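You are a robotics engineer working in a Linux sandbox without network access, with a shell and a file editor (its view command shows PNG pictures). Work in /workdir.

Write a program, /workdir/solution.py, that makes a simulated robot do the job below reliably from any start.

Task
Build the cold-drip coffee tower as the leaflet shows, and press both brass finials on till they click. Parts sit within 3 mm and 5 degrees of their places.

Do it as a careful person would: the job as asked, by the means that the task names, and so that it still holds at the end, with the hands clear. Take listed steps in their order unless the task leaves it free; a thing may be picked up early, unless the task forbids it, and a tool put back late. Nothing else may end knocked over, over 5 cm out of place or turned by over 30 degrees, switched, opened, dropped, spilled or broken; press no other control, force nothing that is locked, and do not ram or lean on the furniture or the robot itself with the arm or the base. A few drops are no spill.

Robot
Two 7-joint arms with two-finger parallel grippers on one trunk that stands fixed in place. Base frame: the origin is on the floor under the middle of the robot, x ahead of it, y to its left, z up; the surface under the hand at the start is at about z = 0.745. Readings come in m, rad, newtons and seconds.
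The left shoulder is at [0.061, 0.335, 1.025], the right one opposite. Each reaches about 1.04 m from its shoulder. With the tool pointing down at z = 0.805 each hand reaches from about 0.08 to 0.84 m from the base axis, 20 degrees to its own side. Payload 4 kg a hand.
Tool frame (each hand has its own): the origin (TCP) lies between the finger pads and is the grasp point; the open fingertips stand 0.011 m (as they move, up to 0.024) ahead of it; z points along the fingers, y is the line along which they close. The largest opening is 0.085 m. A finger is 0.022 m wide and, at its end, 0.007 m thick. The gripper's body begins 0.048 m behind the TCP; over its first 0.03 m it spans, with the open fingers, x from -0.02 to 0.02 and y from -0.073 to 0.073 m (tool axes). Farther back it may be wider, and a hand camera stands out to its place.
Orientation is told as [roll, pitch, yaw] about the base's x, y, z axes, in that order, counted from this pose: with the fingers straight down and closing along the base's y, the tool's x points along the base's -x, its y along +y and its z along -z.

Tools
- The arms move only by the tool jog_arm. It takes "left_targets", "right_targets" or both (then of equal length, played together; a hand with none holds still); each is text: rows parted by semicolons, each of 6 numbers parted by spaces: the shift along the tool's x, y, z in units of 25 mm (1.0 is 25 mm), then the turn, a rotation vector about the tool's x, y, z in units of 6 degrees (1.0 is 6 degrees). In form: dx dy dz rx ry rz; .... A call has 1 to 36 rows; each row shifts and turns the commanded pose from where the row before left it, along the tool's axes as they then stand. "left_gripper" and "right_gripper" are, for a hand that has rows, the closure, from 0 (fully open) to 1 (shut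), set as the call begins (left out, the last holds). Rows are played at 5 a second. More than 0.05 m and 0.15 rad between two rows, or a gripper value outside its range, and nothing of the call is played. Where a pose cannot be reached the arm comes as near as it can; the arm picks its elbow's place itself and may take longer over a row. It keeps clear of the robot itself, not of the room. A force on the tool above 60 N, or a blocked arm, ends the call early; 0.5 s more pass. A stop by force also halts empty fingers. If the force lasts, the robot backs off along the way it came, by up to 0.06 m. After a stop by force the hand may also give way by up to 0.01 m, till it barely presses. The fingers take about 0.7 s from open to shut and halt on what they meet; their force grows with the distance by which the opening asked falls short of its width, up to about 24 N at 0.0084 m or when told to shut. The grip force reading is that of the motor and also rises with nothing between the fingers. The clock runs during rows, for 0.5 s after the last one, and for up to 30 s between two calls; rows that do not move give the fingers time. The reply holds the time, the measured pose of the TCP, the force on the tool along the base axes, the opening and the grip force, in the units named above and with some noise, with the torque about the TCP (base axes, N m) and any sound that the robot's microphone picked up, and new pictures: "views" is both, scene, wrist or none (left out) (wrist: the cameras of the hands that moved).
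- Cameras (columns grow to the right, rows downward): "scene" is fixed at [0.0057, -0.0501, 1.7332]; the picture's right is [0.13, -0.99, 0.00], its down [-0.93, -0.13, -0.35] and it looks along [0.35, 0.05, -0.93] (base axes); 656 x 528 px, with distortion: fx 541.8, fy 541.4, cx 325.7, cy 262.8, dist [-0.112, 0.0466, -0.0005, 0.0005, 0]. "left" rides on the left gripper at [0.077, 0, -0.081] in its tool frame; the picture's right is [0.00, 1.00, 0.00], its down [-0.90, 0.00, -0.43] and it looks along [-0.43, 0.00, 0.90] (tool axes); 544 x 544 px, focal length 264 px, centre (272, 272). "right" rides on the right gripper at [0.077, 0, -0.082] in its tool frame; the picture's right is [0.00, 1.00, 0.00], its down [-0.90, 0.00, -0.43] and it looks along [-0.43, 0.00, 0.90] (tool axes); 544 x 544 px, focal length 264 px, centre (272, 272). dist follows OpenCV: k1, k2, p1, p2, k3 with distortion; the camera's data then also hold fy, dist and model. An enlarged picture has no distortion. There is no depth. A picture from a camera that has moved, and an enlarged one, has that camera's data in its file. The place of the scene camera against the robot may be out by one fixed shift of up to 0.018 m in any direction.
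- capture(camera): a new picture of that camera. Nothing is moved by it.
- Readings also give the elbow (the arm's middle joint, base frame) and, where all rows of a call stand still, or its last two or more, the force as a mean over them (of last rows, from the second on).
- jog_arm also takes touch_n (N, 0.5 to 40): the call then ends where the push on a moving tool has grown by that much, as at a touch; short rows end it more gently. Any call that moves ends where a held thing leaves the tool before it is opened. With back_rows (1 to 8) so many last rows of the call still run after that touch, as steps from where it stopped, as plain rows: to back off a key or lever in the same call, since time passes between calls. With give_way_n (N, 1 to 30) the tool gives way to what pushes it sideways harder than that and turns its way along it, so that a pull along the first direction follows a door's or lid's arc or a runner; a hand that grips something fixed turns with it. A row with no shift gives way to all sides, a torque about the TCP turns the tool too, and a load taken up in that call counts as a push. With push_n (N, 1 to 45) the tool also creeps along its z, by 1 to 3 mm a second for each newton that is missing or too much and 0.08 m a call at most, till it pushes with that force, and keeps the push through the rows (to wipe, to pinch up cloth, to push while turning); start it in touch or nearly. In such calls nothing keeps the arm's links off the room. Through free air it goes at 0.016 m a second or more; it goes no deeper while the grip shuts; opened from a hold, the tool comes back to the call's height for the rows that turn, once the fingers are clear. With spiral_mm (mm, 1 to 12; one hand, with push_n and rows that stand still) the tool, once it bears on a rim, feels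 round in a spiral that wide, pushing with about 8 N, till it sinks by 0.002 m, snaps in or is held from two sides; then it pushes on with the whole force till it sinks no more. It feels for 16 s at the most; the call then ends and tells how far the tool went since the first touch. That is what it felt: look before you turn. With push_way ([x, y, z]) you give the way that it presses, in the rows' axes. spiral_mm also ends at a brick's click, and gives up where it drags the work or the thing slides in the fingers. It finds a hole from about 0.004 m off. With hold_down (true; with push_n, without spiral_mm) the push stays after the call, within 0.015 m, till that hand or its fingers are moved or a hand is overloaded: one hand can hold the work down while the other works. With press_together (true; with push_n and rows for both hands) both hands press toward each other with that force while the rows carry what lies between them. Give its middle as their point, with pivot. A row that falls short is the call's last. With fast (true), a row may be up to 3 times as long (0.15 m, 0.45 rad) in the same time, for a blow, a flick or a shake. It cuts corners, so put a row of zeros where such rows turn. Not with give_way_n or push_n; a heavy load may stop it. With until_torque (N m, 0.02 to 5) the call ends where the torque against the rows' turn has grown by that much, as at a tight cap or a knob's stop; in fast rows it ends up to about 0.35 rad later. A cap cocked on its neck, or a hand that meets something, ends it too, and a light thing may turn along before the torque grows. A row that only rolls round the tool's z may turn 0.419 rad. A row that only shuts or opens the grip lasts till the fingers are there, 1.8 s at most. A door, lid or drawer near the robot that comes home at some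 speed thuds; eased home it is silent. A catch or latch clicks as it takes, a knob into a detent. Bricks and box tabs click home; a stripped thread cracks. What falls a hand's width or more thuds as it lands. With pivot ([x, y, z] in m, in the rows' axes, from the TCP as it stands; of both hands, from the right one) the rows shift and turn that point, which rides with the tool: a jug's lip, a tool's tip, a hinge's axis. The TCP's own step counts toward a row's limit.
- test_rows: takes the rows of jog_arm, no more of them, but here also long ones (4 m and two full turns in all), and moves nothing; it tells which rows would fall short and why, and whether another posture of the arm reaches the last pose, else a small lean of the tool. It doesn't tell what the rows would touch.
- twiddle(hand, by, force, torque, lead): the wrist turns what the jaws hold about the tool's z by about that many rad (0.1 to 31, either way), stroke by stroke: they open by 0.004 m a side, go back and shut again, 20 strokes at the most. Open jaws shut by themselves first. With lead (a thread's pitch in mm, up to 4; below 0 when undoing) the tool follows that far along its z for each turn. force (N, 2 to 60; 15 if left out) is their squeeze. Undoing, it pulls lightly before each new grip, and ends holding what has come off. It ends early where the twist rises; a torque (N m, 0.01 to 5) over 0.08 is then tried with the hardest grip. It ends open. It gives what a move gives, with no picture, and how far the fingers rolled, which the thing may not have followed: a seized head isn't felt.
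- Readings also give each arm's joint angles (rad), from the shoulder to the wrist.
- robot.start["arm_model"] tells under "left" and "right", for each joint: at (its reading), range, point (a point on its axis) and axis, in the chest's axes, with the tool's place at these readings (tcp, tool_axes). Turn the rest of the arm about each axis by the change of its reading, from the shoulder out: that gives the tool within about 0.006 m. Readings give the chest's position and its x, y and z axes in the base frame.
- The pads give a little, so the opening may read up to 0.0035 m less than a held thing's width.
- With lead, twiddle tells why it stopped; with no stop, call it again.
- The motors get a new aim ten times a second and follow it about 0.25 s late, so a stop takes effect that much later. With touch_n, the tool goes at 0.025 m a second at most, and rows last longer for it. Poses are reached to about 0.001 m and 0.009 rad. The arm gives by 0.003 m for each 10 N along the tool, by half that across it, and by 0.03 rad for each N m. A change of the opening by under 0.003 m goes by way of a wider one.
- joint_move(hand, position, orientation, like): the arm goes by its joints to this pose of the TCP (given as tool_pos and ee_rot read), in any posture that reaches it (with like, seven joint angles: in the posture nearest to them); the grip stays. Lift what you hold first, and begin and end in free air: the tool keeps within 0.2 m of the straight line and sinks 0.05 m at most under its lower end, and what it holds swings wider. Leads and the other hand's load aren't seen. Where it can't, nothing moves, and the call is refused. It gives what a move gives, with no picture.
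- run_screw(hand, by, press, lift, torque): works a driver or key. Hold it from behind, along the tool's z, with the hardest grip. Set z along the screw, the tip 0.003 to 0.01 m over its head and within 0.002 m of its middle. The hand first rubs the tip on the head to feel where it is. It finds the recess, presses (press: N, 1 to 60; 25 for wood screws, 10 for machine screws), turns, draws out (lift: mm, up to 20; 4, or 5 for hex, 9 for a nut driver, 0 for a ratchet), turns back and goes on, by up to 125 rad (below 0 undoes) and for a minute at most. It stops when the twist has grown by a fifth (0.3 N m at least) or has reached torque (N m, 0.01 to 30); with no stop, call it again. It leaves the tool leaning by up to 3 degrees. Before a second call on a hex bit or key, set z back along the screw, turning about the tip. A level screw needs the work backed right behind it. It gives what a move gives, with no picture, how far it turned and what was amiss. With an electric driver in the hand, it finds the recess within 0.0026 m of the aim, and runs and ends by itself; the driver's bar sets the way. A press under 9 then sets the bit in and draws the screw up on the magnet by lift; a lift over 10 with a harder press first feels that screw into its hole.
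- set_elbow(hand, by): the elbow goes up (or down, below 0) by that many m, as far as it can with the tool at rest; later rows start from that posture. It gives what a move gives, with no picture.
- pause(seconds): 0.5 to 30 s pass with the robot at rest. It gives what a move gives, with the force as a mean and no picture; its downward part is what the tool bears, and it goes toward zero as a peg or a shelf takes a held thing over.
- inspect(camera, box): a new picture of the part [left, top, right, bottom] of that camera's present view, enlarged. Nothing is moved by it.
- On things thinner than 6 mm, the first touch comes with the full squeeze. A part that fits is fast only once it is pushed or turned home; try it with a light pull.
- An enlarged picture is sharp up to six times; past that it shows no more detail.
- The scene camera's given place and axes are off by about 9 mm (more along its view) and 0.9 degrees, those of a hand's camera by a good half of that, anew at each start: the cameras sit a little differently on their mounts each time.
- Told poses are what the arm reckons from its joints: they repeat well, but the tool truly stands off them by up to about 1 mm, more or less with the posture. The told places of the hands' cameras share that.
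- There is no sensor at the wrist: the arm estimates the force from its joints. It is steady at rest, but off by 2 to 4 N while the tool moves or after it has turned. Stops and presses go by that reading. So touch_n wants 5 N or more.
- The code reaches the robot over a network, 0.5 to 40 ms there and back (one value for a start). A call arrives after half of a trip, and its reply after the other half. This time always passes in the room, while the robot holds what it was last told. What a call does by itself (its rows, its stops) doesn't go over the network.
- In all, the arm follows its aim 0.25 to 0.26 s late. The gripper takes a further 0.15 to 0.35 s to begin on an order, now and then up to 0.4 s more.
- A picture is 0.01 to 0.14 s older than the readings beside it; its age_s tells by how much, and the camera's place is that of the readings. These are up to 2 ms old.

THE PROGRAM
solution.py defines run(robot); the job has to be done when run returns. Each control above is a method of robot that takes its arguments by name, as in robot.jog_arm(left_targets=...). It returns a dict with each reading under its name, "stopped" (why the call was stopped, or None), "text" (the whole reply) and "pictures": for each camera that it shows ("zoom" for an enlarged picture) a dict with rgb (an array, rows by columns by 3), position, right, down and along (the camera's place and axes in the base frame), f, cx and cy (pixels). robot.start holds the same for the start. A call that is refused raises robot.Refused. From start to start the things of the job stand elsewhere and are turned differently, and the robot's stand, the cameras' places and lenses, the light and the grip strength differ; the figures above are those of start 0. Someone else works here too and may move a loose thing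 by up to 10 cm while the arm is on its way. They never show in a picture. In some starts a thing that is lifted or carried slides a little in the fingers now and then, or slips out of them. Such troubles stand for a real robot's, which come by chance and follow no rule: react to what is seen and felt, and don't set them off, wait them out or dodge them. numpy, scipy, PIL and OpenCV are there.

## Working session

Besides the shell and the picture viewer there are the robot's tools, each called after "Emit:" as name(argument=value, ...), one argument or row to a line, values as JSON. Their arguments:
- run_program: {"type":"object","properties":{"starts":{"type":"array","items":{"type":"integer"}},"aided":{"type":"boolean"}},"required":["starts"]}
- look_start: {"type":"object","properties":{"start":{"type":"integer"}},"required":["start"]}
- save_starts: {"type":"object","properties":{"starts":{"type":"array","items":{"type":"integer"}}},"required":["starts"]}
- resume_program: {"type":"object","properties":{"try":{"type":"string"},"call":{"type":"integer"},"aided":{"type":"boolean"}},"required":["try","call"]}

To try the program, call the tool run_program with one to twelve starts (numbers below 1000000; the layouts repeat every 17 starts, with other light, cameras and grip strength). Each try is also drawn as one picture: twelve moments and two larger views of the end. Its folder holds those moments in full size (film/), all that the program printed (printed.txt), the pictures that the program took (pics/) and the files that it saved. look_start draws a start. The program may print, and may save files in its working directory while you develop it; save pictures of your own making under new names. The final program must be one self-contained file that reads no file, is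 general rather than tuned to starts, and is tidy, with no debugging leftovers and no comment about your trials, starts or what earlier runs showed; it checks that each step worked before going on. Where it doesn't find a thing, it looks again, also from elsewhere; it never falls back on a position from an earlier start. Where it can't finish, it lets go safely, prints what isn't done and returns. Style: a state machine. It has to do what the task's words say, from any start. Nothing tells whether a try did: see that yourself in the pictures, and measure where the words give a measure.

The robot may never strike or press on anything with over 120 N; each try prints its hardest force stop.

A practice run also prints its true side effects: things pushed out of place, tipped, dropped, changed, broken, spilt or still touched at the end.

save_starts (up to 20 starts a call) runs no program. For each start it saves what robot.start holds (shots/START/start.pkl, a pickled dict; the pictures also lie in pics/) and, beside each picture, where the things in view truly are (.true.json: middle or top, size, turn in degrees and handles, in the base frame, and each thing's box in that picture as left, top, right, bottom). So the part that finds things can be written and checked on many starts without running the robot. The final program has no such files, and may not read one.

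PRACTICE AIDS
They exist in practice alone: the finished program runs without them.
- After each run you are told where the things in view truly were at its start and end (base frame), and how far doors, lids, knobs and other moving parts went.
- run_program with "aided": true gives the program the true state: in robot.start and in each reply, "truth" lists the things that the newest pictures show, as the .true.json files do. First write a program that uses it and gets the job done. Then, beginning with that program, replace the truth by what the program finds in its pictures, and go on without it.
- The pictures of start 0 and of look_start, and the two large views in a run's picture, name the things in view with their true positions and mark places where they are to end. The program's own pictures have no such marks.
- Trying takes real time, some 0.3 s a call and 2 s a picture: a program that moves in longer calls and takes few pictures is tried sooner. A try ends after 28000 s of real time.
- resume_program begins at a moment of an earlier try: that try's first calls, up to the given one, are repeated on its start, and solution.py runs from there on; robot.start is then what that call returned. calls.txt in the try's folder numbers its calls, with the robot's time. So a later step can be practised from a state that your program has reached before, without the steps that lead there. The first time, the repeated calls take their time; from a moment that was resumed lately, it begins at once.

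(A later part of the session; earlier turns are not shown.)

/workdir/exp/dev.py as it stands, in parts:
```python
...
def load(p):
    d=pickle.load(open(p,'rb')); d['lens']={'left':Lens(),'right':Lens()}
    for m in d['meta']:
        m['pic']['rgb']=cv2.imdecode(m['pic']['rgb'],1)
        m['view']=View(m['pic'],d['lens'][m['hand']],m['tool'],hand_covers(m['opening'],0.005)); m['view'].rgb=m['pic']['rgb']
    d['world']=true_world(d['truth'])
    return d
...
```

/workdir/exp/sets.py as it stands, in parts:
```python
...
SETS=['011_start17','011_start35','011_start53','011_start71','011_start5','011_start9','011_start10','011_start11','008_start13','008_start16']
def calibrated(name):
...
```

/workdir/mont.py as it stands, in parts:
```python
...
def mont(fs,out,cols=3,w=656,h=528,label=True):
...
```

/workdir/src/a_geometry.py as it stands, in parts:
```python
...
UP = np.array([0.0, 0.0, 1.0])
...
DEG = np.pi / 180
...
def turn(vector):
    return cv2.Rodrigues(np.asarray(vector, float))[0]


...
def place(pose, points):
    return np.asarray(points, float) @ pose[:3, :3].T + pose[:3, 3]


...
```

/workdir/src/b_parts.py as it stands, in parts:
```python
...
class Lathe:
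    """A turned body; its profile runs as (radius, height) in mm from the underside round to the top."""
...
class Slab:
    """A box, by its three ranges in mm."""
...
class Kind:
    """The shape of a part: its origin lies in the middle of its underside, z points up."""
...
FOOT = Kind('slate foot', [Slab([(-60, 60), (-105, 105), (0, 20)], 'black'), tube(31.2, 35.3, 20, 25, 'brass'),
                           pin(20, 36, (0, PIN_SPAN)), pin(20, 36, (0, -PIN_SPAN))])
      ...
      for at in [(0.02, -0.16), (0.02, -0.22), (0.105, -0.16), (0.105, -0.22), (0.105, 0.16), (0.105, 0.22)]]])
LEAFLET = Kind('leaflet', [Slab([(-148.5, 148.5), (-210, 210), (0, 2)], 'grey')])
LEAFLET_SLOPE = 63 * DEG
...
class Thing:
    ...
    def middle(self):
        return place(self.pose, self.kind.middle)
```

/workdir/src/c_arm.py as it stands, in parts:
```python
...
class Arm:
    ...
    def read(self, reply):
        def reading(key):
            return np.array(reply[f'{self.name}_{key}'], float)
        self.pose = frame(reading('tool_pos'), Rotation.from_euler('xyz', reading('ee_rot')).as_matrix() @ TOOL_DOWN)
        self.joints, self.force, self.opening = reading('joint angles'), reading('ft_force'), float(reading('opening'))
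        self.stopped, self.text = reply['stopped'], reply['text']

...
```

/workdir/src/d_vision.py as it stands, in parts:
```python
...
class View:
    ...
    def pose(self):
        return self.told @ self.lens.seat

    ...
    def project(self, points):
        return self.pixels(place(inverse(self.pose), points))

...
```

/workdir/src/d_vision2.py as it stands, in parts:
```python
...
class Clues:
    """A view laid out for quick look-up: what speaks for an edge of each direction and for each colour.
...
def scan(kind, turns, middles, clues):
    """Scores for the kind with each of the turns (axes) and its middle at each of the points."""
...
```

```bash
cd /workdir && cat src/f_grasps.py exp/aid.py exp/dev.py exp/sets.py exp/gather2.py exp/asm2.py exp/plantest.py
```

```text
# ---------------------------------------------------------------- grasps

@dataclass
class Waist:
    """Where a kind is gripped (mm): its width there, the stretch that is so wide, and the best height and lean."""
    width: float
    low: float
    high: float
    best: float
    lean: float


WAISTS = {CARAFE: Waist(60, 20, 66, 48, 55), DARK_PILLAR: Waist(24, 30, 125, 85, 55), PALE_PILLAR: Waist(24, 25, 100, 65, 55),
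          SHELF: Waist(56, 0, 10, 5, 15), BREWER: Waist(52, 34, 74, 52, 45), SPREADER: Waist(14, 9, 22, 16, 30),
          FINIAL: Waist(22, 0, 20, 11, 30), TANK: Waist(60, 36, 119, 70, 60), LID: Waist(60, 7, 19, 13, 30),
          VALVE: Waist(18, 96, 112, 104, 45)}
GAPE, STANDOFF, FINGER_MARGIN = 0.016, 0.06, 0.0012


@dataclass(eq=False)
class Grasp:
    """The tool's pose in the part's frame; grasps of one attitude (lean, camera above) differ by a shift alone."""
    tool: np.ndarray
    attitude: tuple = ()
    cost: float = 0.0


@functools.cache
def grasps_of(kind):
    """Lists of the kind's grasps, one for each attitude; lists and grasps run from the best on."""
    waist = WAISTS[kind]
    width, span = waist.width / 1000, waist.high - waist.low
    tip, body = fingertip(width), hand_spheres(width, 0.003)
    body = body[body[:, 3] > 0]
    line = np.arange(waist.low + 0.25, waist.high, 0.5)
    heights = np.arange(waist.low - 4, waist.high + 5, 2) if span < 25 else np.linspace(waist.low + 12, waist.high - 12, 5)
    families = []
    for lean, above in itertools.product(range(0, 181, 15), (True, False)):
        axes, family = tool_axes(np.pi / 2, lean * DEG, above), []
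        for depth, height in itertools.product((0.002, 0.006, 0.011, 0.017), heights):
            tool = frame(UP * height / 1000 + (depth - tip) * axes[:, 2], axes)
            across, _, ahead = place(inverse(tool), np.outer(line / 1000, UP)).T
            touched = line[(np.abs(across) < 0.0095) & (ahead < tip - 0.0015) & (ahead > tip - 0.035)]
            if len(touched) >= 10 and clearance(kind.solids, carried(tool[None], body), body[:, 3])[0] > 0:
                cost = (abs(lean - waist.lean) / 30 + (0 if above else 1.5) + abs(touched.mean() - waist.best) / 25 +
                        4 * max(0, 1 - len(touched) / 2 / min(span, 22)) + (0.017 - depth) * (120 if span >= 25 else 40))
                family.append(Grasp(tool, (lean, above), cost))
        families.append(sorted(family, key=lambda grasp: grasp.cost))
    return sorted(filter(None, families), key=lambda family: family[0].cost)


def gape(kind):
    return WAISTS[kind].width / 1000 + GAPE


def standoff(tool):
    return shifted(tool, -STANDOFF * tool[:3, 2])


class Site:
    """A pose at which one hand takes or leaves a part: finds how the hand can stand there for a grasp."""

    def __init__(self, pilot, thing, pose, lift):
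        self.pilot, self.thing, self.pose, self.lift = pilot, thing, pose, lift
        turns = np.arange(0, 360, 15 if thing.kind.round else 180) * DEG
        if abs(pose[2, 2]) < 0.8 and thing.kind.round:
            turns = np.arctan2(pose[2, 1], pose[2, 0]) + np.array([-100, -90, -80, 80, 90, 100]) * DEG
        self.turned = np.array([pose @ frame(axes=turn(UP * angle)) for angle in turns])
        middle = place(pose, UP * thing.kind.height / 2)
        self.all = pilot.world.solids([thing]) + TRUNK + pilot.other.solids(HOME_JOINTS)
        self.solids = [solid for solid in self.all if solid.distance(middle) < 0.4]
        self.own = [solid.moved(pose) for solid in thing.kind.solids]
        self.opened = hand_spheres(gape(thing.kind), BODY_MARGIN)
        self.shut = hand_spheres(gape(thing.kind) - GAPE, BODY_MARGIN)
        self.eases = {}

    def ease(self, grasp):
        """The turns of the part about its axis at which the arm has slack with this attitude, and their costs."""
        if grasp.attitude not in self.eases:
            tools = self.turned @ grasp.tool
            sound = (np.abs(tools[:, 2, 1]) < 0.4) & (tools[:, 2, 2] < 0.3)
            stations = [[shifted(tool, UP * self.lift), tool, standoff(tool)] for tool in tools[sound]]
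            slack = self.pilot.slack_from_home(stations, self.all)
            costs = 3 * (1 - slack) ** 2 + 3 * np.abs(tools[sound, 2, 1])
            self.eases[grasp.attitude] = self.turned[sound][slack > 0.03], costs[slack > 0.03]
        return self.eases[grasp.attitude]

    def finger_room(self, family):
        """For each grasp of a family: the most room that the fingertips have at any turn."""
        tools = (self.ease(family[0])[0] @ np.array([grasp.tool for grasp in family])[:, None]).reshape(-1, 4, 4)
        tips = self.shut[self.shut[:, 2] == self.shut[:, 2].max()]
        return clearance(self.solids, carried(tools, tips), tips[:, 3], 0.015).reshape(len(family), -1).max(1)

    def options(self, grasp):
        """Costs and tool poses of the clear ways to stand with this grasp, the best first."""
        turned, costs = self.ease(grasp)
        tools, room = turned @ grasp.tool, np.full(len(costs), 0.015)
        checks = [(self.shut, self.solids, 0, 0)]
        checks += [(self.opened, self.solids + self.own, back, 0) for back in (0, 0.015, 0.035, STANDOFF)]
        checks += [(self.shut, self.solids, 0, up) for up in np.arange(0.02, self.lift + 0.01, 0.02)]
        for spheres, solids, back, up in checks:
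            poses = tools.copy()
            poses[:, :3, 3] += UP * up - back * poses[:, :3, 2]
            room = np.minimum(room, clearance(solids, carried(poses, spheres), spheres[:, 3], 0.015))
            clear = room > FINGER_MARGIN
            tools, room, costs = tools[clear], room[clear], costs[clear]
        body = self.opened[self.opened[:, 3] > 0]
        costs = costs + 0.003 / room + 0.02 / np.maximum(clearance(self.solids, carried(tools, body), body[:, 3], 0.04), 0.004)
        return [(costs[i], tools[i]) for i in np.argsort(costs)]


@dataclass
class Transfer:
    """How one hand takes a part and where it leaves it."""
    cost: float
    pilot: Pilot
    thing: Thing
    grasp: Grasp
    take: np.ndarray
    leave: np.ndarray


def best_transfer(source, goal, limit=np.inf, barred=()):
    """The cheapest grasp that suits both sites and costs less than the limit, or None."""
    best = None
    for family in grasps_of(source.thing.kind):
        least = family[0].cost + 1.4
        for site in (source, goal):
            least += site.ease(family[0])[1].min(initial=np.inf) if least < limit else 0
        if least >= limit or (source.pilot, family[0].attitude) in barred:
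            continue
        rooms = np.array([source.finger_room(family), goal.finger_room(family)])
        merit = np.array([grasp.cost for grasp in family]) + (0.003 / np.maximum(rooms, 1e-6)).sum(0)
        for grasp in [family[i] for i in np.argsort(merit) if rooms[:, i].min() > FINGER_MARGIN][:4]:
            takes = source.options(grasp) if least - family[0].cost + grasp.cost < limit else []
            leaves = takes and goal.options(grasp)
            if leaves and grasp.cost + takes[0][0] + leaves[0][0] < limit:
                limit = grasp.cost + takes[0][0] + leaves[0][0]
                best = Transfer(limit, source.pilot, source.thing, grasp, takes[0][1], leaves[0][1])
    return best

import pickle, time
KINDS={k.name:k for k in (FOOT,BOARD,CARAFE,DARK_PILLAR,PALE_PILLAR,SHELF,BREWER,SPREADER,FINIAL,TANK,LID,VALVE)}
def true_pose(t):
    k=KINDS[t['name']]
    yaw,tilt=np.radians([t['yaw'],t['tilt']])
    if not k.round: R=turn([0,0,yaw+np.pi/2])
    else: R=turn([0,0,yaw])@turn([tilt,0,0])
    return frame(np.array(t['centre'])-R[:,2]*k.height/2,R)
def true_world(truth):
    w=World()
    for t in truth:
        if t['name'] in KINDS and 'board' not in t['name']: w.things.append(Thing(KINDS[t['name']],true_pose(t)))
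    foot=[t for t in w.things if t.kind is FOOT][0]
    w.foot=foot; foot.built=True
    w.board=Thing(BOARD,shifted(foot.pose,[-0.06,0,-0.012]),True); w.things.append(w.board)
    l=[t for t in truth if 'leaflet' in t['name']]
    c,yaw=(l[0]['centre'],l[0]['yaw']) if l else (foot.pose[:3,3]+[0.25,0.24,0],-95)
    w.things.append(Thing(LEAFLET,frame([c[0],c[1],0.745],turn([0,0,np.radians(yaw+90)]))@frame([-0.0935,0,0],turn([0,-LEAFLET_SLOPE,0]))@frame([0.1485,0,0]),True))
    return w
import glob,sys,pickle,time
sys.path.insert(0,'/workdir')
for _f in sorted(glob.glob('/workdir/src/*.py'))+['/workdir/exp/aid.py']: exec(compile(open(_f).read(),_f,'exec'))
from mont import mont
np.set_printoptions(precision=2,suppress=True,linewidth=200)
def load(p):
    d=pickle.load(open(p,'rb')); d['lens']={'left':Lens(),'right':Lens()}
    for m in d['meta']:
        m['pic']['rgb']=cv2.imdecode(m['pic']['rgb'],1)
        m['view']=View(m['pic'],d['lens'][m['hand']],m['tool'],hand_covers(m['opening'],0.005)); m['view'].rgb=m['pic']['rgb']
    d['world']=true_world(d['truth'])
    return d
def overlay(view,items,up=1,gain=1.4,spacing=0.002,crop=None):
    im=cv2.resize(np.clip(view.rgb*gain,0,255).astype('u1'),None,fx=up,fy=up,interpolation=cv2.INTER_CUBIC)
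    for kind,pose in items:
        _,px,_=view.edges(kind,inverse(view.pose)@pose,spacing,[])
        for u,v in px: cv2.circle(im,(int(((u+.5)*up-.5)*16),int(((v+.5)*up-.5)*16)),12,(255,0,255),-1,cv2.LINE_AA,4)
    return im
exec(open('/workdir/exp/dev.py').read())
SETS=['011_start17','011_start35','011_start53','011_start71','011_start5','011_start9','011_start10','011_start11','008_start13','008_start16']
def calibrated(name):
    d=load(f'/workdir/runs/{name}/data.pkl'); W=d['world']
    for h in ('left','right'):
        V=[m['view'] for m in d['meta'] if m['hand']==h and m['label'] in('calib','survey')]
        G=[Thing(FOOT,np.eye(4))]
        rel=lambda p,v: inverse(v.told@nudge(p[:6]))@W.foot.pose@nudge(p[6:])
        p,s=fit(FOOT,V,rel,[.005]*3+[.01]*3+[.003,.003,.002,1e-4,1e-4,.02],[.006,.004,.002,.001,.0005,.0005])
        d['lens'][h].seat=nudge(p[:6]); d[h]=(p,s)
    return d
def run(robot):
    W=true_world(robot.start['truth'])
    L,R=Arm(robot,'left'),Arm(robot,'right')
    P={'left':Pilot(L,R,W),'right':Pilot(R,L,W)}
    meta=[]; log=open('log.txt','w'); truth={}
    def snap(a,label,box,**kw):
        r=robot.inspect(camera=a.name,box=[int(v) for v in box]); p=dict(r['pictures']['zoom'])
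        p['rgb']=cv2.imencode('.png',p['rgb'])[1]
        for t in r.get('truth',[]): truth[(t['name'],tuple(np.round(t['centre'],2)))]=t
        meta.append(dict(label=label,hand=a.name,pic=p,tool=a.pose,joints=a.joints,opening=a.opening,**kw))
    def viewpose(target,heading,lean,dist,above=True):
        R=tool_axes(heading*DEG,lean*DEG,above)
        return frame(np.array(target)-R@(np.array([0.077,0,-0.081])+dist*np.array([-0.17,0,0.985])),R)
    def look(p,target,size,wish,label,**kw):
        s=1 if p.arm.name=='left' else -1
        c=[(abs(h-wish[0])/60+abs(l-wish[1])/15+(d-wish[2])/0.06,s*h,l,d) for h in range(-135,91,15) for l in range(0,61,10) for d in wish[2]+np.array([0,0.04,0.09])]
        c.sort(); c=c[:150]
        poses=np.array([viewpose(target,*x[1:]) for x in c]); sp=p.spheres()
        ok=clearance(p.obstacles(),carried(poses,sp),sp[:,3])>0.015
        idx=np.flatnonzero(ok); sl=p.slack_from_home(poses[idx][:,None],p.obstacles()); cost=np.array([x[0] for x in c])[idx]+2*(1-sl); idx=idx[np.argsort(cost)][sl[np.argsort(cost)]>0.1]
        for i in idx[:4]:
            if p.travel(poses[i]):
                print(label,wish,np.round(c[i],2),file=log)
                h=min(200,max(46,size*264/c[i][3])); snap(p.arm,label,[272-h,200-h,272+h,200+h],**kw); return
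            print('no way',label,np.round(c[i],2),file=log)
        print('no view',label,wish,file=log)
    for p in P.values():
        a=p.arm; a.move([shifted(a.aim,[0,0,max(0,1.12-a.aim[2,3])])]); a.unwind(); a.play([a.aim]*2)
    B=W.board.pose[:3,3]
    W.things.append(Thing(Kind('blanket',[Slab([(-250,350),(-640,640),(0,165)],'')]),W.board.pose))
    for p in P.values(): snap(p.arm,'home',[0,0,544,544])
    for p in P.values():
        s=1 if p.arm.name=='left' else -1
        for dx,dy,heading,lean in [(0.02,0.42,0,0),(0.05,0.36,0,40),(0.02,0.22,0,10),(0.05,0.10,-30,30)]:
            look(p,B+[dx,s*dy,0.015],0.31,(heading,lean,0.46),'survey')
        for wish in [(-30,40,0.33),(-105,30,0.31),(-120,0,0.29),(30,10,0.29)]:
            look(p,W.foot.middle(),0.17,wish,'calib')
        p.go_home()
    for t in robot.start['truth']: truth.setdefault((t['name'],tuple(np.round(t['centre'],2))),t)
    pickle.dump(dict(meta=meta,truth=list(truth.values())),open('data.pkl','wb'))
STEPS=[(CARAFE,0,20,5),(DARK_PILLAR,75,20,16),(DARK_PILLAR,-75,20,16),(SHELF,0,145,26),(BREWER,0,131,24),(SPREADER,0,199,6),
 (PALE_PILLAR,75,155,16),(PALE_PILLAR,-75,155,16),(SHELF,0,255,26),(FINIAL,75,265,16),(FINIAL,-75,265,16),(TANK,0,241,24),(LID,0,353,7),(VALVE,0,276,96)]
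def run(robot):
    np.set_printoptions(precision=1,suppress=True,linewidth=200)
    W=true_world(robot.start['truth'])
    L,R=Arm(robot,'left'),Arm(robot,'right')
    P=[Pilot(L,R,W),Pilot(R,L,W)]
    meta=[]; rng=np.random.default_rng(int(robot.start['pictures']['scene']['f']*1000))
    def snap(a,label,box,**kw):
        r=robot.inspect(camera=a.name,box=[int(v) for v in box]); p=dict(r['pictures']['zoom'])
        p['rgb']=cv2.imencode('.png',p['rgb'])[1]
        meta.append(dict(label=label,hand=a.name,pic=p,tool=a.pose,joints=a.joints,opening=a.opening,truth=r.get('truth'),**kw))
        pickle.dump(dict(meta=meta,truth=robot.start['truth']),open('data.pkl','wb'))
    def log(a,label,ref):
        print('   %-8s'%label,(a.pose[:3,3]-ref[:3,3])*1000,'F',a.force,'open %.1f'%(a.opening*1000),[l[:230] for l in a.text.split('\n') if not l.startswith(('left','right','chest','time','stopped in row'))],'STOP' if a.stopped else '')
    for p in P:
        a=p.arm; a.move([shifted(a.aim,[0,0,max(0,1.10-a.aim[2,3])])]); a.unwind(); a.play([a.aim]*2)
    for n,(kind,y,z,depth) in enumerate(STEPS):
        T=W.foot.pose@frame((0,y/1000,z/1000)); lift=0.11 if kind is VALVE else 0.04; depth/=1000
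        best=None
        for t in [t for t in W.things if t.kind is kind and not t.built]:
            for p in P:
                best=best_transfer(Site(p,t,t.pose,lift),Site(p,t,T,depth+0.02),best.cost if best else np.inf) or best
        p,t=best.pilot,best.thing; a=p.arm
        print(n,kind.name,a.name,best.grasp.attitude,round(best.cost,1))
        for q in P:
            if q is not p: q.go_home()
        a.grip(gape(kind),1)
        if not p.travel(standoff(best.take),[best.take,shifted(best.take,UP*lift)]): print('no way'); return
        snap(a,'pre',[72,20,472,420],step=n,true=t.pose)
        a.move([best.take],step=0.015); 
        a.grip(0,6); 
        p.load,p.hold=t,inverse(best.grasp.tool)
        a.move([shifted(best.take,UP*lift)],step=0.012)
        snap(a,'held',[72,70,472,470],step=n,hold=p.hold)
        ang=rng.uniform(0,2*np.pi); r=rng.choice([2,3,4]); off=r/1000*np.array([np.cos(ang),np.sin(ang),0])
        print('   offset',r,off*1000,'along closing %.1f'%(off@best.leave[:3,1]*1000))
        leave=shifted(best.leave,off)
        hover=shifted(leave,UP*(depth+0.02))
        if not p.travel(hover,[leave]): print('no way'); return
        a.move([shifted(leave,UP*(depth+0.004))],step=0.008); log(a,'hover',best.leave)
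        snap(a,'hover',[72,70,472,470],step=n,hold=p.hold,target=T)
        a.move([shifted(leave,-UP*0.003)],step=0.003 if kind is VALVE else 0.001,touch_n=6); log(a,'down',best.leave)
        for k in range(2):
          if a.pose[2,3]-best.leave[2,3]>0.003:
            a.play([a.aim]*6,push_n=8,spiral_mm=6,push_way=(-a.aim[2,:3]).tolist()); log(a,'spiral',best.leave)
        if a.pose[2,3]-best.leave[2,3]>0.003:
            a.move([shifted(best.leave,UP*(depth+0.004))],step=0.008)
            a.move([shifted(best.leave,-UP*0.003)],step=0.003 if kind is VALVE else 0.001,touch_n=6); log(a,'down2',best.leave)
        if kind is FINIAL:
            a.play([a.aim]*6,push_n=12,push_way=(-a.aim[2,:3]).tolist()); log(a,'push',best.leave)
        snap(a,'seated',[72,70,472,470],step=n,hold=p.hold,target=T)
        a.play([a.aim]*3)
        a.grip(gape(kind),4)
        p.load=None; t.pose=T; t.built=True
        a.move([standoff(a.aim)],step=0.015)
        snap(a,'after',[0,0,544,544],step=n,target=T)
        tr=[x for x in meta[-1]['truth'] if x['name']==kind.name]
        if tr:
            x=min(tr,key=lambda x:np.linalg.norm(x['centre']-t.middle())); print('   true',(x['centre']-t.middle())*1000,x['tilt'],x['yaw'])
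    for q in P: q.go_home()
    print('.\n'*1500)
exec(open('/workdir/exp/dev.py').read())
from truthlib import truth
class Fake:
    def __init__(s,i): s.start=pickle.load(open(f'/workdir/shots/{i}/start.pkl','rb'))
STEPS=[(CARAFE,0,20,5),(DARK_PILLAR,75,20,16),(DARK_PILLAR,-75,20,16),(SHELF,0,145,26),(BREWER,0,131,24),(SPREADER,0,199,6),
 (PALE_PILLAR,75,155,16),(PALE_PILLAR,-75,155,16),(SHELF,0,255,26),(FINIAL,75,265,16),(FINIAL,-75,265,16),(TANK,0,241,24),(LID,0,353,7),(VALVE,0,276,96)]
def setup(i):
    rb=Fake(i); W=true_world(truth(i)); L,R=Arm(rb,'left'),Arm(rb,'right')
    for a in (L,R): a.joints=HOME_JOINTS.copy(); a.pose=a.aim=a.home
    return W,[Pilot(L,R,W),Pilot(R,L,W)]
def desc(t): return '%4d/%3d'%(np.degrees(np.arctan2(t[1,2]+1e-3*t[1,0],t[0,2]+1e-3*t[0,0])),np.degrees(np.arccos(-t[2,2])))
if __name__=='__main__':
  for k in WAISTS: print(k.name,len(grasps_of(k)))
  for i in map(int,sys.argv[1:]):
    W,P=setup(i); foot=[t for t in W.things if t.kind is FOOT][0]; print('start',i,foot.pose[:3,3],len(W.things))
    for kind,y,z,depth in STEPS:
        T=foot.pose@frame((0,y/1000,z/1000)); t0=time.time()
        c=[t for t in W.things if t.kind is kind and not t.built]
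        if not c: print('  missing',kind.name); W.things.append(Thing(kind,T,True)); continue
        best=None
        for t in c:
          for p in P:
            b=best_transfer(Site(p,t,t.pose,0.11 if kind is VALVE else 0.04),Site(p,t,T,depth/1000+0.02),best[0].cost if best else np.inf)
            if b: best=(b,t)
        if best:
            b,t=best; print('  %-20s'%kind.name,b.pilot.arm.name[0],b.grasp.attitude,'cost %.1f (%.1f)'%(b.cost,b.grasp.cost),desc(b.take),desc(b.leave),'h %.0f'%(b.grasp.tool[2,3]*1000),'t %.1f'%(time.time()-t0), 'lying' if t.pose[2,2]<.8 else '')
        else: t=c[0]; print('  NONE',kind.name,t.pose[:3,3],t.pose[:3,2],'t %.1f'%(time.time()-t0))
        t.pose=T; t.built=True
```

```bash
cd /workdir && cat mont.py truthlib.py; cat > /tmp/v.py <<'E'
exec(open('/workdir/exp/sets.py').read())
d=load('/workdir/runs/011_start9/data.pkl')
ims=[cv2.cvtColor(np.clip(m['view'].rgb*1.3,0,255).astype('u1'),cv2.COLOR_RGB2BGR) for m in d['meta']]
print([(m['label'],m['hand'][0]) for m in d['meta']])
rows=[np.hstack([cv2.resize(i,(330,330),interpolation=cv2.INTER_AREA) for i in ims[k:k+6]]) for k in range(0,18,6)]
cv2.imwrite('/tmp/m.png',np.vstack(rows))
E
python /tmp/v.py
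```

```text
import sys
from PIL import Image, ImageDraw
def mont(fs,out,cols=3,w=656,h=528,label=True):
    rows=(len(fs)+cols-1)//cols
    W=Image.new('RGB',(w*cols,h*rows))
    for j,f in enumerate(fs):
        im=Image.open(f).convert('RGB') if isinstance(f,str) else Image.fromarray(f)
        s=min(w/im.width,h/im.height); im=im.resize((int(im.width*s),int(im.height*s)),Image.LANCZOS)
        if label and isinstance(f,str): ImageDraw.Draw(im).text((3,3),f.split('/')[-1],fill=(255,255,0))
        W.paste(im,((j%cols)*w,(j//cols)*h))
    W.save(out)
if __name__=='__main__':
    cols,w,h=map(int,sys.argv[1:4]); mont(sys.argv[4:],'/tmp/m.png',cols,w,h)
import json,glob,pickle,numpy as np
def truth(i):
    out={}
    for c in ['scene','left','right']:
        for t in json.load(open(f'/workdir/shots/{i}/pics/000_{c}.true.json'))['things']:
            out[(t['name'],tuple(t['centre']))]=t
    return list(out.values())
[('home', 'l'), ('home', 'r'), ('survey', 'l'), ('survey', 'l'), ('survey', 'l'), ('survey', 'l'), ('calib', 'l'), ('calib', 'l'), ('calib', 'l'), ('calib', 'l'), ('survey', 'r'), ('survey', 'r'), ('survey', 'r'), ('survey', 'r'), ('calib', 'r'), ('calib', 'r'), ('calib', 'r'), ('calib', 'r')]
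```

View /tmp/m.png

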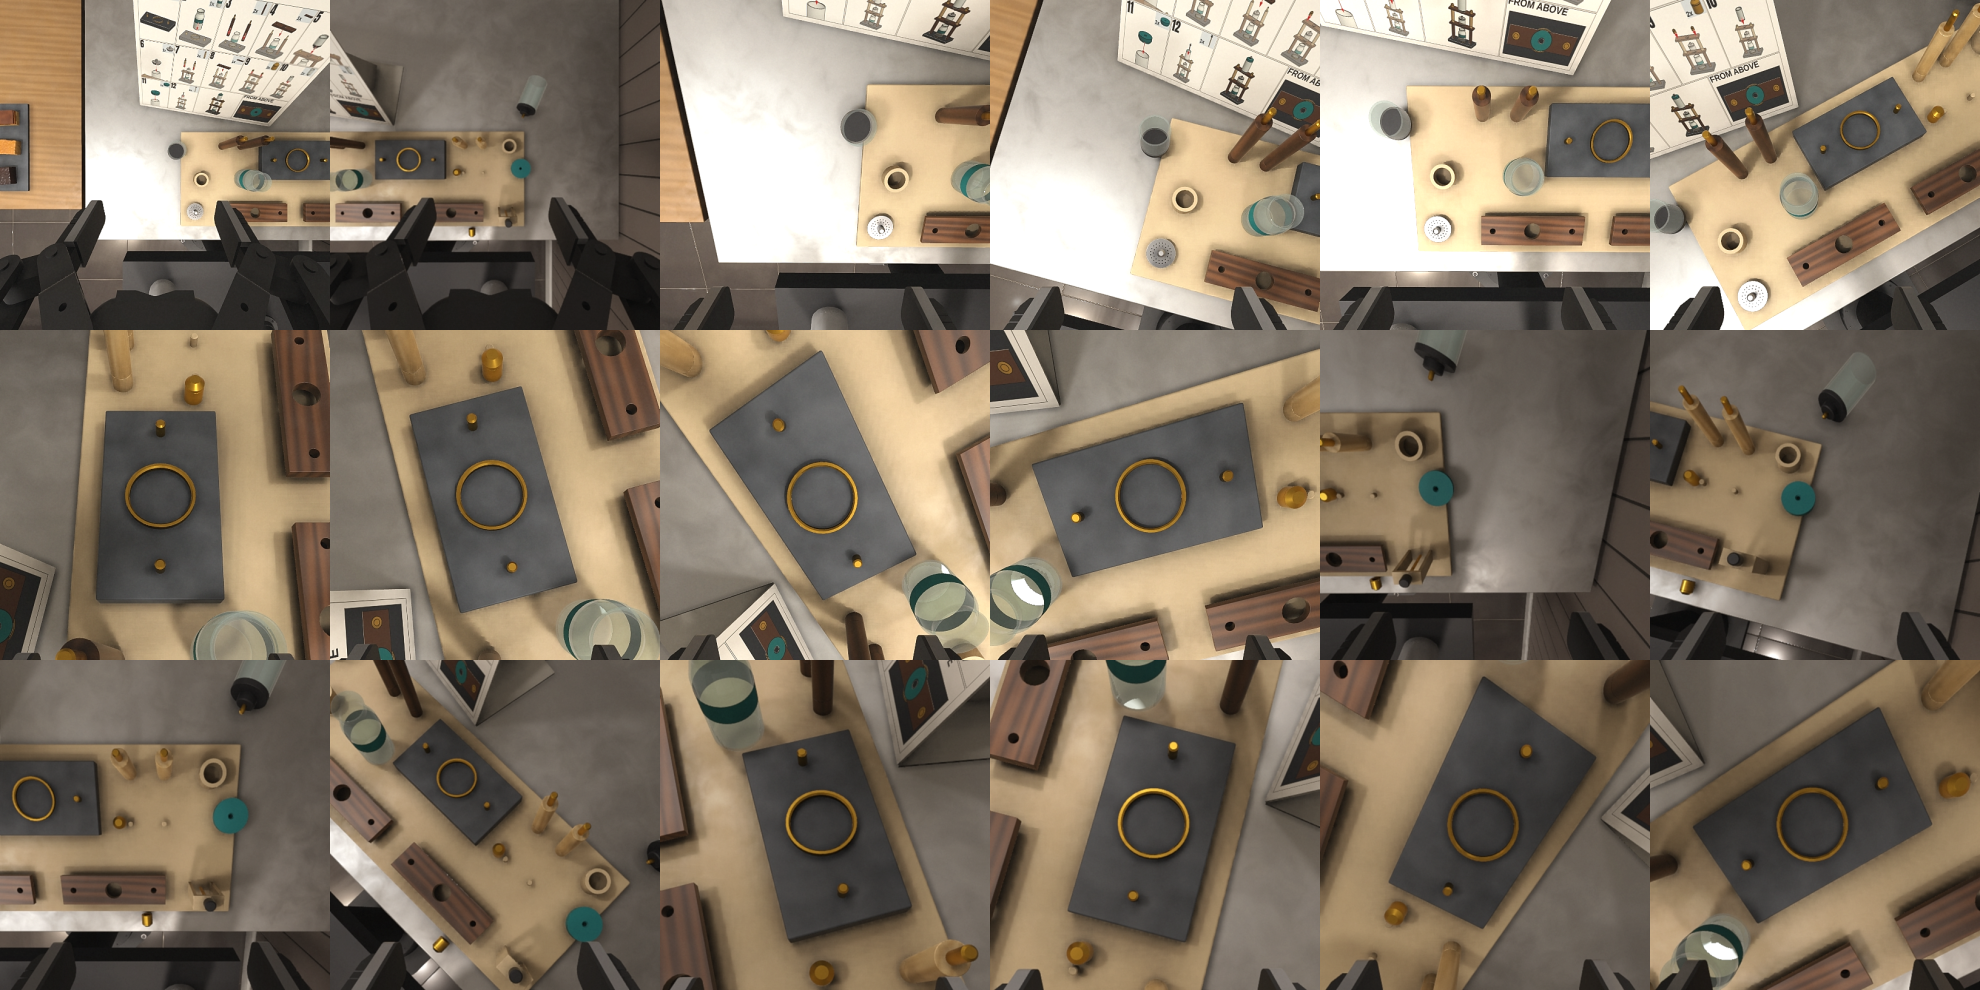

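```bash
cd /workdir && cat > /tmp/f1.py <<'E'
exec(open('/workdir/exp/sets.py').read())
def grid(x,y,z,step): return np.array([(a,b,z) for a in np.arange(*x,step) for b in np.arange(*y,step)])
def peaks(scores,middles,count,apart):
    best=scores.max(1); out=[]
    while len(out)<count and best.max()>-1:
        i=best.argmax(); out.append((best[i],i,scores[i].argmax())); best=np.where(np.linalg.norm(middles-middles[i],axis=1)<apart,-9,best)
    return out
for name in SETS:
    d=load(f'/workdir/runs/{name}/data.pkl'); W=d['world']
    V=[m['view'] for m in d['meta'] if m['label']=='home']
    if not V: continue
    t0=time.time(); C=[Clues(v,0.010) for v in V]
    M=grid((0.3,0.85),(-0.3,0.3),0.757+0.018,0.008); T=np.array([turn(UP*a*DEG) for a in range(-24,25,4)])
    S=np.vstack([scan(FOOT,T,m,C) for m in np.array_split(M,8)])
    print(name,'%.1f'%(time.time()-t0),[(round(float(s),2),((M[i]-W.foot.middle())*1000)[:2].round().tolist(),int(j)*4-24) for s,i,j in peaks(S,M,3,0.03)])
    L=[t for t in W.things if t.kind is LEAFLET][0]
    t0=time.time()
    z=0.745+0.1485*np.sin(LEAFLET_SLOPE)
    M=grid((0.5,1.1),(-0.5,0.5),z,0.01); T=np.array([turn(UP*a*DEG)@turn([0,-LEAFLET_SLOPE,0]) for a in range(-30,31,3)])
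    S=np.vstack([scan(LEAFLET,T,m,C) for m in np.array_split(M,16)])
    print('   leaflet %.1f'%(time.time()-t0),np.degrees(np.arctan2(-L.pose[0,1],L.pose[1,1])).round(),[(round(float(s),2),((M[i]-L.middle())*1000)[:2].round().tolist(),int(j)*3-30) for s,i,j in peaks(S,M,3,0.03)])
E
python /tmp/f1.py
```

```text
011_start17 1.6 [(0.32, [-1.0, 5.0], 0), (0.1, [-1.0, -27.0], -4), (0.1, [-1.0, 37.0], 4)]
   leaflet 1.0 11.0 [(0.25, [1.0, -3.0], 9), (0.24, [31.0, 7.0], 6), (0.24, [81.0, 17.0], 12)]
011_start35 1.4 [(0.35, [-3.0, -13.0], 0), (0.12, [-187.0, -133.0], 4), (0.11, [-195.0, 115.0], -4)]
   leaflet 0.8 -5.0 [(0.19, [32.0, -7.0], -12), (0.18, [62.0, 3.0], 0), (0.18, [-68.0, -257.0], 0)]
011_start53 1.4 [(0.29, [7.0, 5.0], 0), (0.08, [7.0, -27.0], 0), (0.06, [183.0, 85.0], -20)]
   leaflet 0.9 -14.0 [(0.23, [0.0, -5.0], -12), (0.21, [30.0, -15.0], -18), (0.19, [60.0, -15.0], -24)]
011_start71 1.5 [(0.31, [7.0, -3.0], 4), (0.1, [7.0, -35.0], 4), (0.07, [31.0, 53.0], -8)]
   leaflet 0.8 -3.0 [(0.23, [-3.0, -3.0], 3), (0.2, [87.0, 7.0], 0), (0.19, [7.0, -33.0], 0)]
011_start5 1.2 [(0.28, [-1.0, 7.0], 0), (0.13, [7.0, -25.0], 4), (0.09, [231.0, 223.0], -20)]
   leaflet 0.8 6.0 [(0.27, [4.0, -3.0], 3), (0.22, [4.0, 27.0], 9), (0.21, [64.0, 7.0], 9)]
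011_start9 1.2 [(0.38, [-3.0, 7.0], 0), (0.14, [-195.0, 111.0], 4), (0.13, [-195.0, 143.0], 4)]
   leaflet 0.8 -9.0 [(0.23, [5.0, -7.0], -9), (0.21, [95.0, 13.0], -30), (0.2, [-55.0, -127.0], 0)]
011_start10 1.2 [(0.35, [-3.0, 3.0], 0), (0.12, [-3.0, -29.0], 4), (0.09, [-195.0, 51.0], 4)]
   leaflet 0.8 8.0 [(0.23, [10.0, 12.0], 9), (0.21, [90.0, 52.0], 6), (0.19, [-0.0, 42.0], 12)]
011_start11 1.3 [(0.35, [-5.0, -1.0], 0), (0.11, [-5.0, 31.0], 0), (0.1, [-5.0, -33.0], -4)]
   leaflet 0.8 5.0 [(0.23, [-1.0, 5.0], 12), (0.22, [-51.0, -205.0], 0), (0.22, [-51.0, -275.0], 0)]
008_start13 1.2 [(0.33, [-1.0, 7.0], 0), (0.11, [-1.0, -25.0], 0), (0.1, [215.0, 7.0], -12)]
   leaflet 0.7 7.0 [(0.3, [8.0, 3.0], 9), (0.22, [78.0, 3.0], 9), (0.21, [-72.0, -57.0], -6)]
008_start16 1.4 [(0.32, [-9.0, -5.0], 0), (0.09, [-9.0, -37.0], 0), (0.08, [-121.0, -109.0], 4)]
   leaflet 0.9 -5.0 [(0.22, [8.0, -4.0], -6), (0.19, [48.0, -24.0], -15), (0.19, [8.0, -34.0], 3)]
```

```bash
cd /workdir && cat > /tmp/f2.py <<'E'
exec(open('/workdir/exp/sets.py').read())
ims=[]
for name in SETS:
    d=calibrated(name); W=d['world']
    L=[t for t in W.things if t.kind is LEAFLET][0]
    v=[m['view'] for m in d['meta'] if m['label']=='home'][0]
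    x,y=np.meshgrid(np.arange(0.17,-0.17,-0.001),np.arange(0.24,-0.24,-0.001),indexing='ij')
    P=place(L.pose,np.stack([x,y,0*x+0.002],-1)); px=v.project(P).astype('f4')
    ims.append(cv2.remap(v.rgb,px,None,cv2.INTER_LINEAR))
    cv2.rectangle(ims[-1],(30,21),(450,318),(255,0,255),1)
mont(ims,'/tmp/m.png',4,480,340)
E
python /tmp/f2.py
```

```text
(no output)
```

View /tmp/m.png

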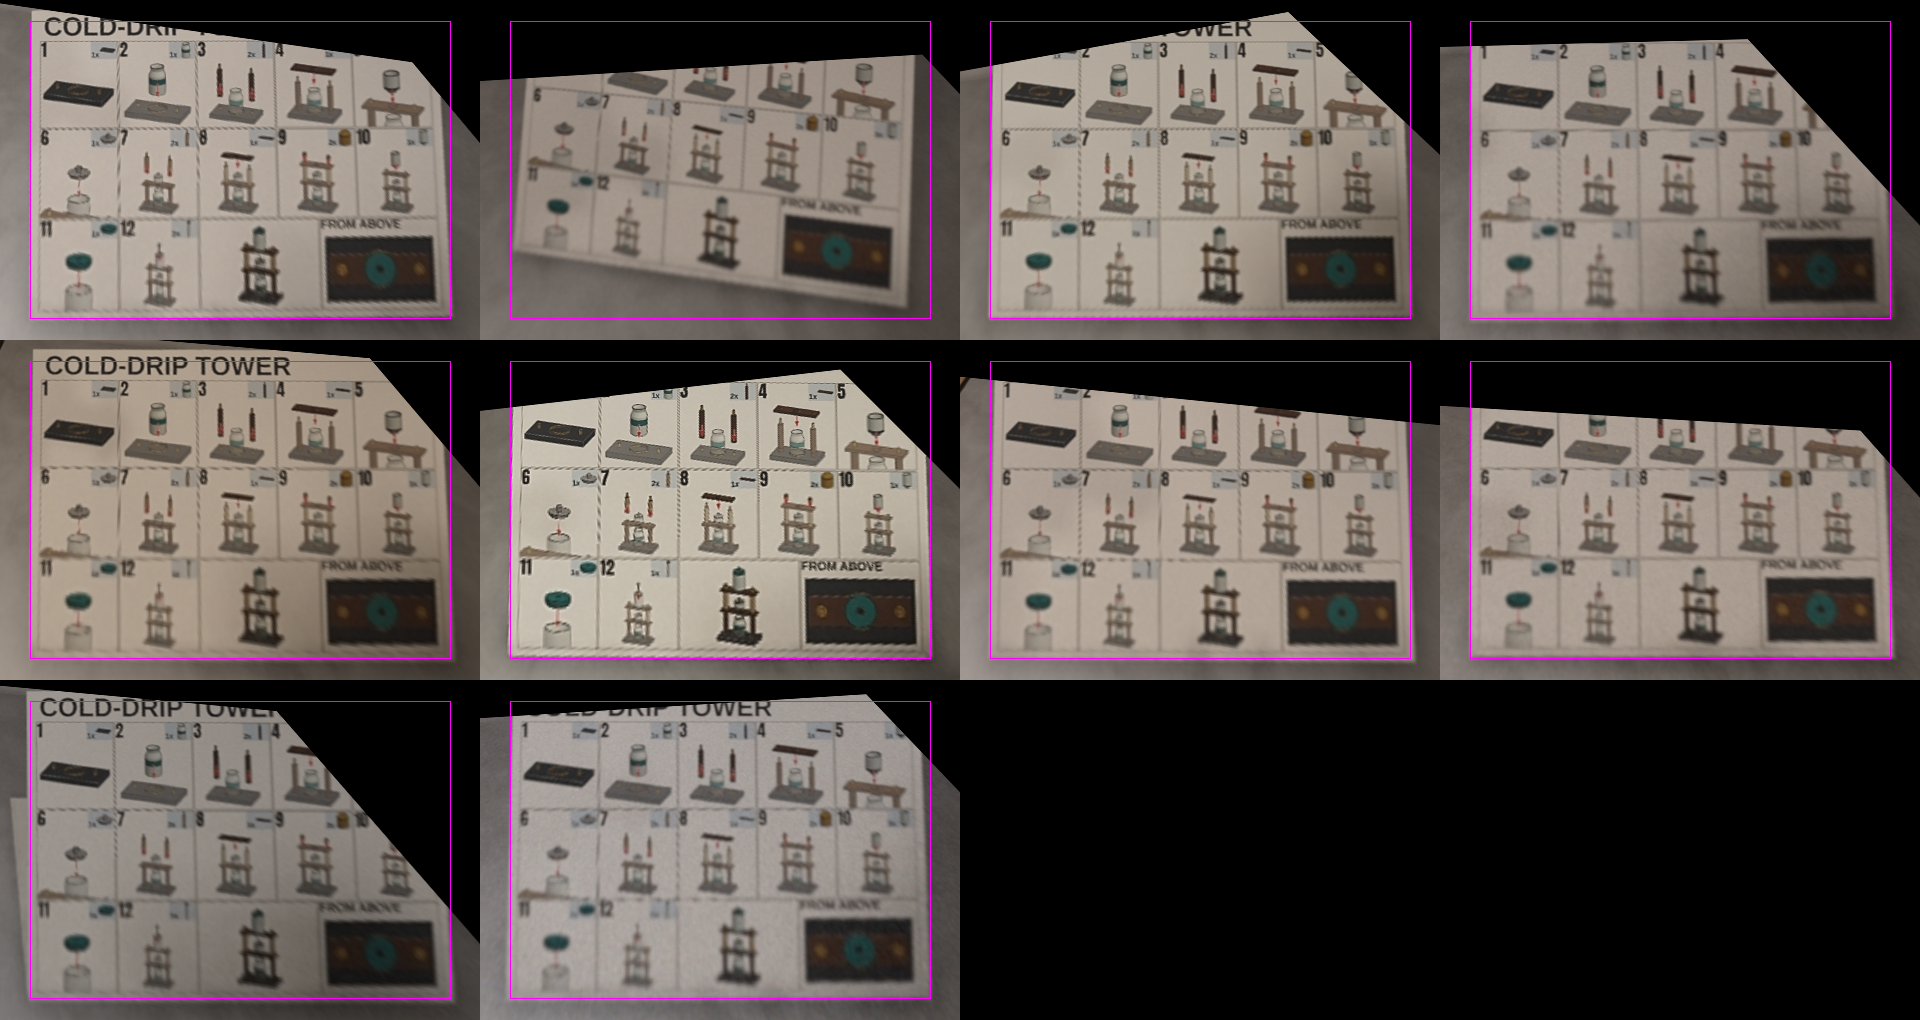

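```bash
cd /workdir && python - <<'E'
s=open('src/b_parts.py').read()
s=s.replace("""LEAFLET = Kind('leaflet', [Slab([(-148.5, 148.5), (-210, 210), (0, 2)], 'grey')])""",
"""LEAFLET = Kind('leaflet', [Slab([(-148.5, 160), (-210, 210), (0, 2)], 'grey'), Slab([(-133, -66), (-196, -85), (0, 3)], 'black'),
                           Lathe([(0, 2), (15, 2), (15, 4), (0, 4)], 'teal', (-0.099, -0.14))])""")
open('src/b_parts.py','w').write(s)
E
python /tmp/f1.py | grep leaflet
```

```text
   leaflet 0.8 11.0 [(0.27, [2.0, -3.0], 9), (0.21, [32.0, -13.0], 0), (0.21, [-28.0, 7.0], 21)]
   leaflet 0.8 -5.0 [(0.21, [33.0, -7.0], -12), (0.2, [73.0, -27.0], -30), (0.17, [43.0, 53.0], -12)]
   leaflet 0.7 -14.0 [(0.24, [1.0, 5.0], -9), (0.21, [31.0, -15.0], -21), (0.18, [41.0, -45.0], -30)]
   leaflet 0.9 -3.0 [(0.26, [-12.0, -3.0], 3), (0.22, [18.0, -13.0], -9), (0.18, [38.0, -43.0], -15)]
   leaflet 0.9 6.0 [(0.28, [5.0, -3.0], 3), (0.23, [35.0, -3.0], -6), (0.21, [-25.0, 7.0], 15)]
   leaflet 1.0 -9.0 [(0.24, [6.0, 3.0], -12), (0.23, [-24.0, 13.0], 0), (0.22, [36.0, -7.0], -24)]
   leaflet 1.0 8.0 [(0.25, [1.0, 12.0], 6), (0.19, [51.0, -18.0], -12), (0.18, [-9.0, 52.0], 9)]
   leaflet 1.0 5.0 [(0.23, [-20.0, -5.0], 12), (0.21, [10.0, -5.0], 0), (0.19, [40.0, -15.0], -12)]
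   leaflet 0.9 7.0 [(0.3, [-1.0, 3.0], 6), (0.22, [39.0, -7.0], -6), (0.19, [-31.0, 13.0], 18)]
   leaflet 0.9 -5.0 [(0.26, [-1.0, -4.0], -6), (0.19, [29.0, -14.0], -15), (0.18, [-31.0, 6.0], 6)]
```

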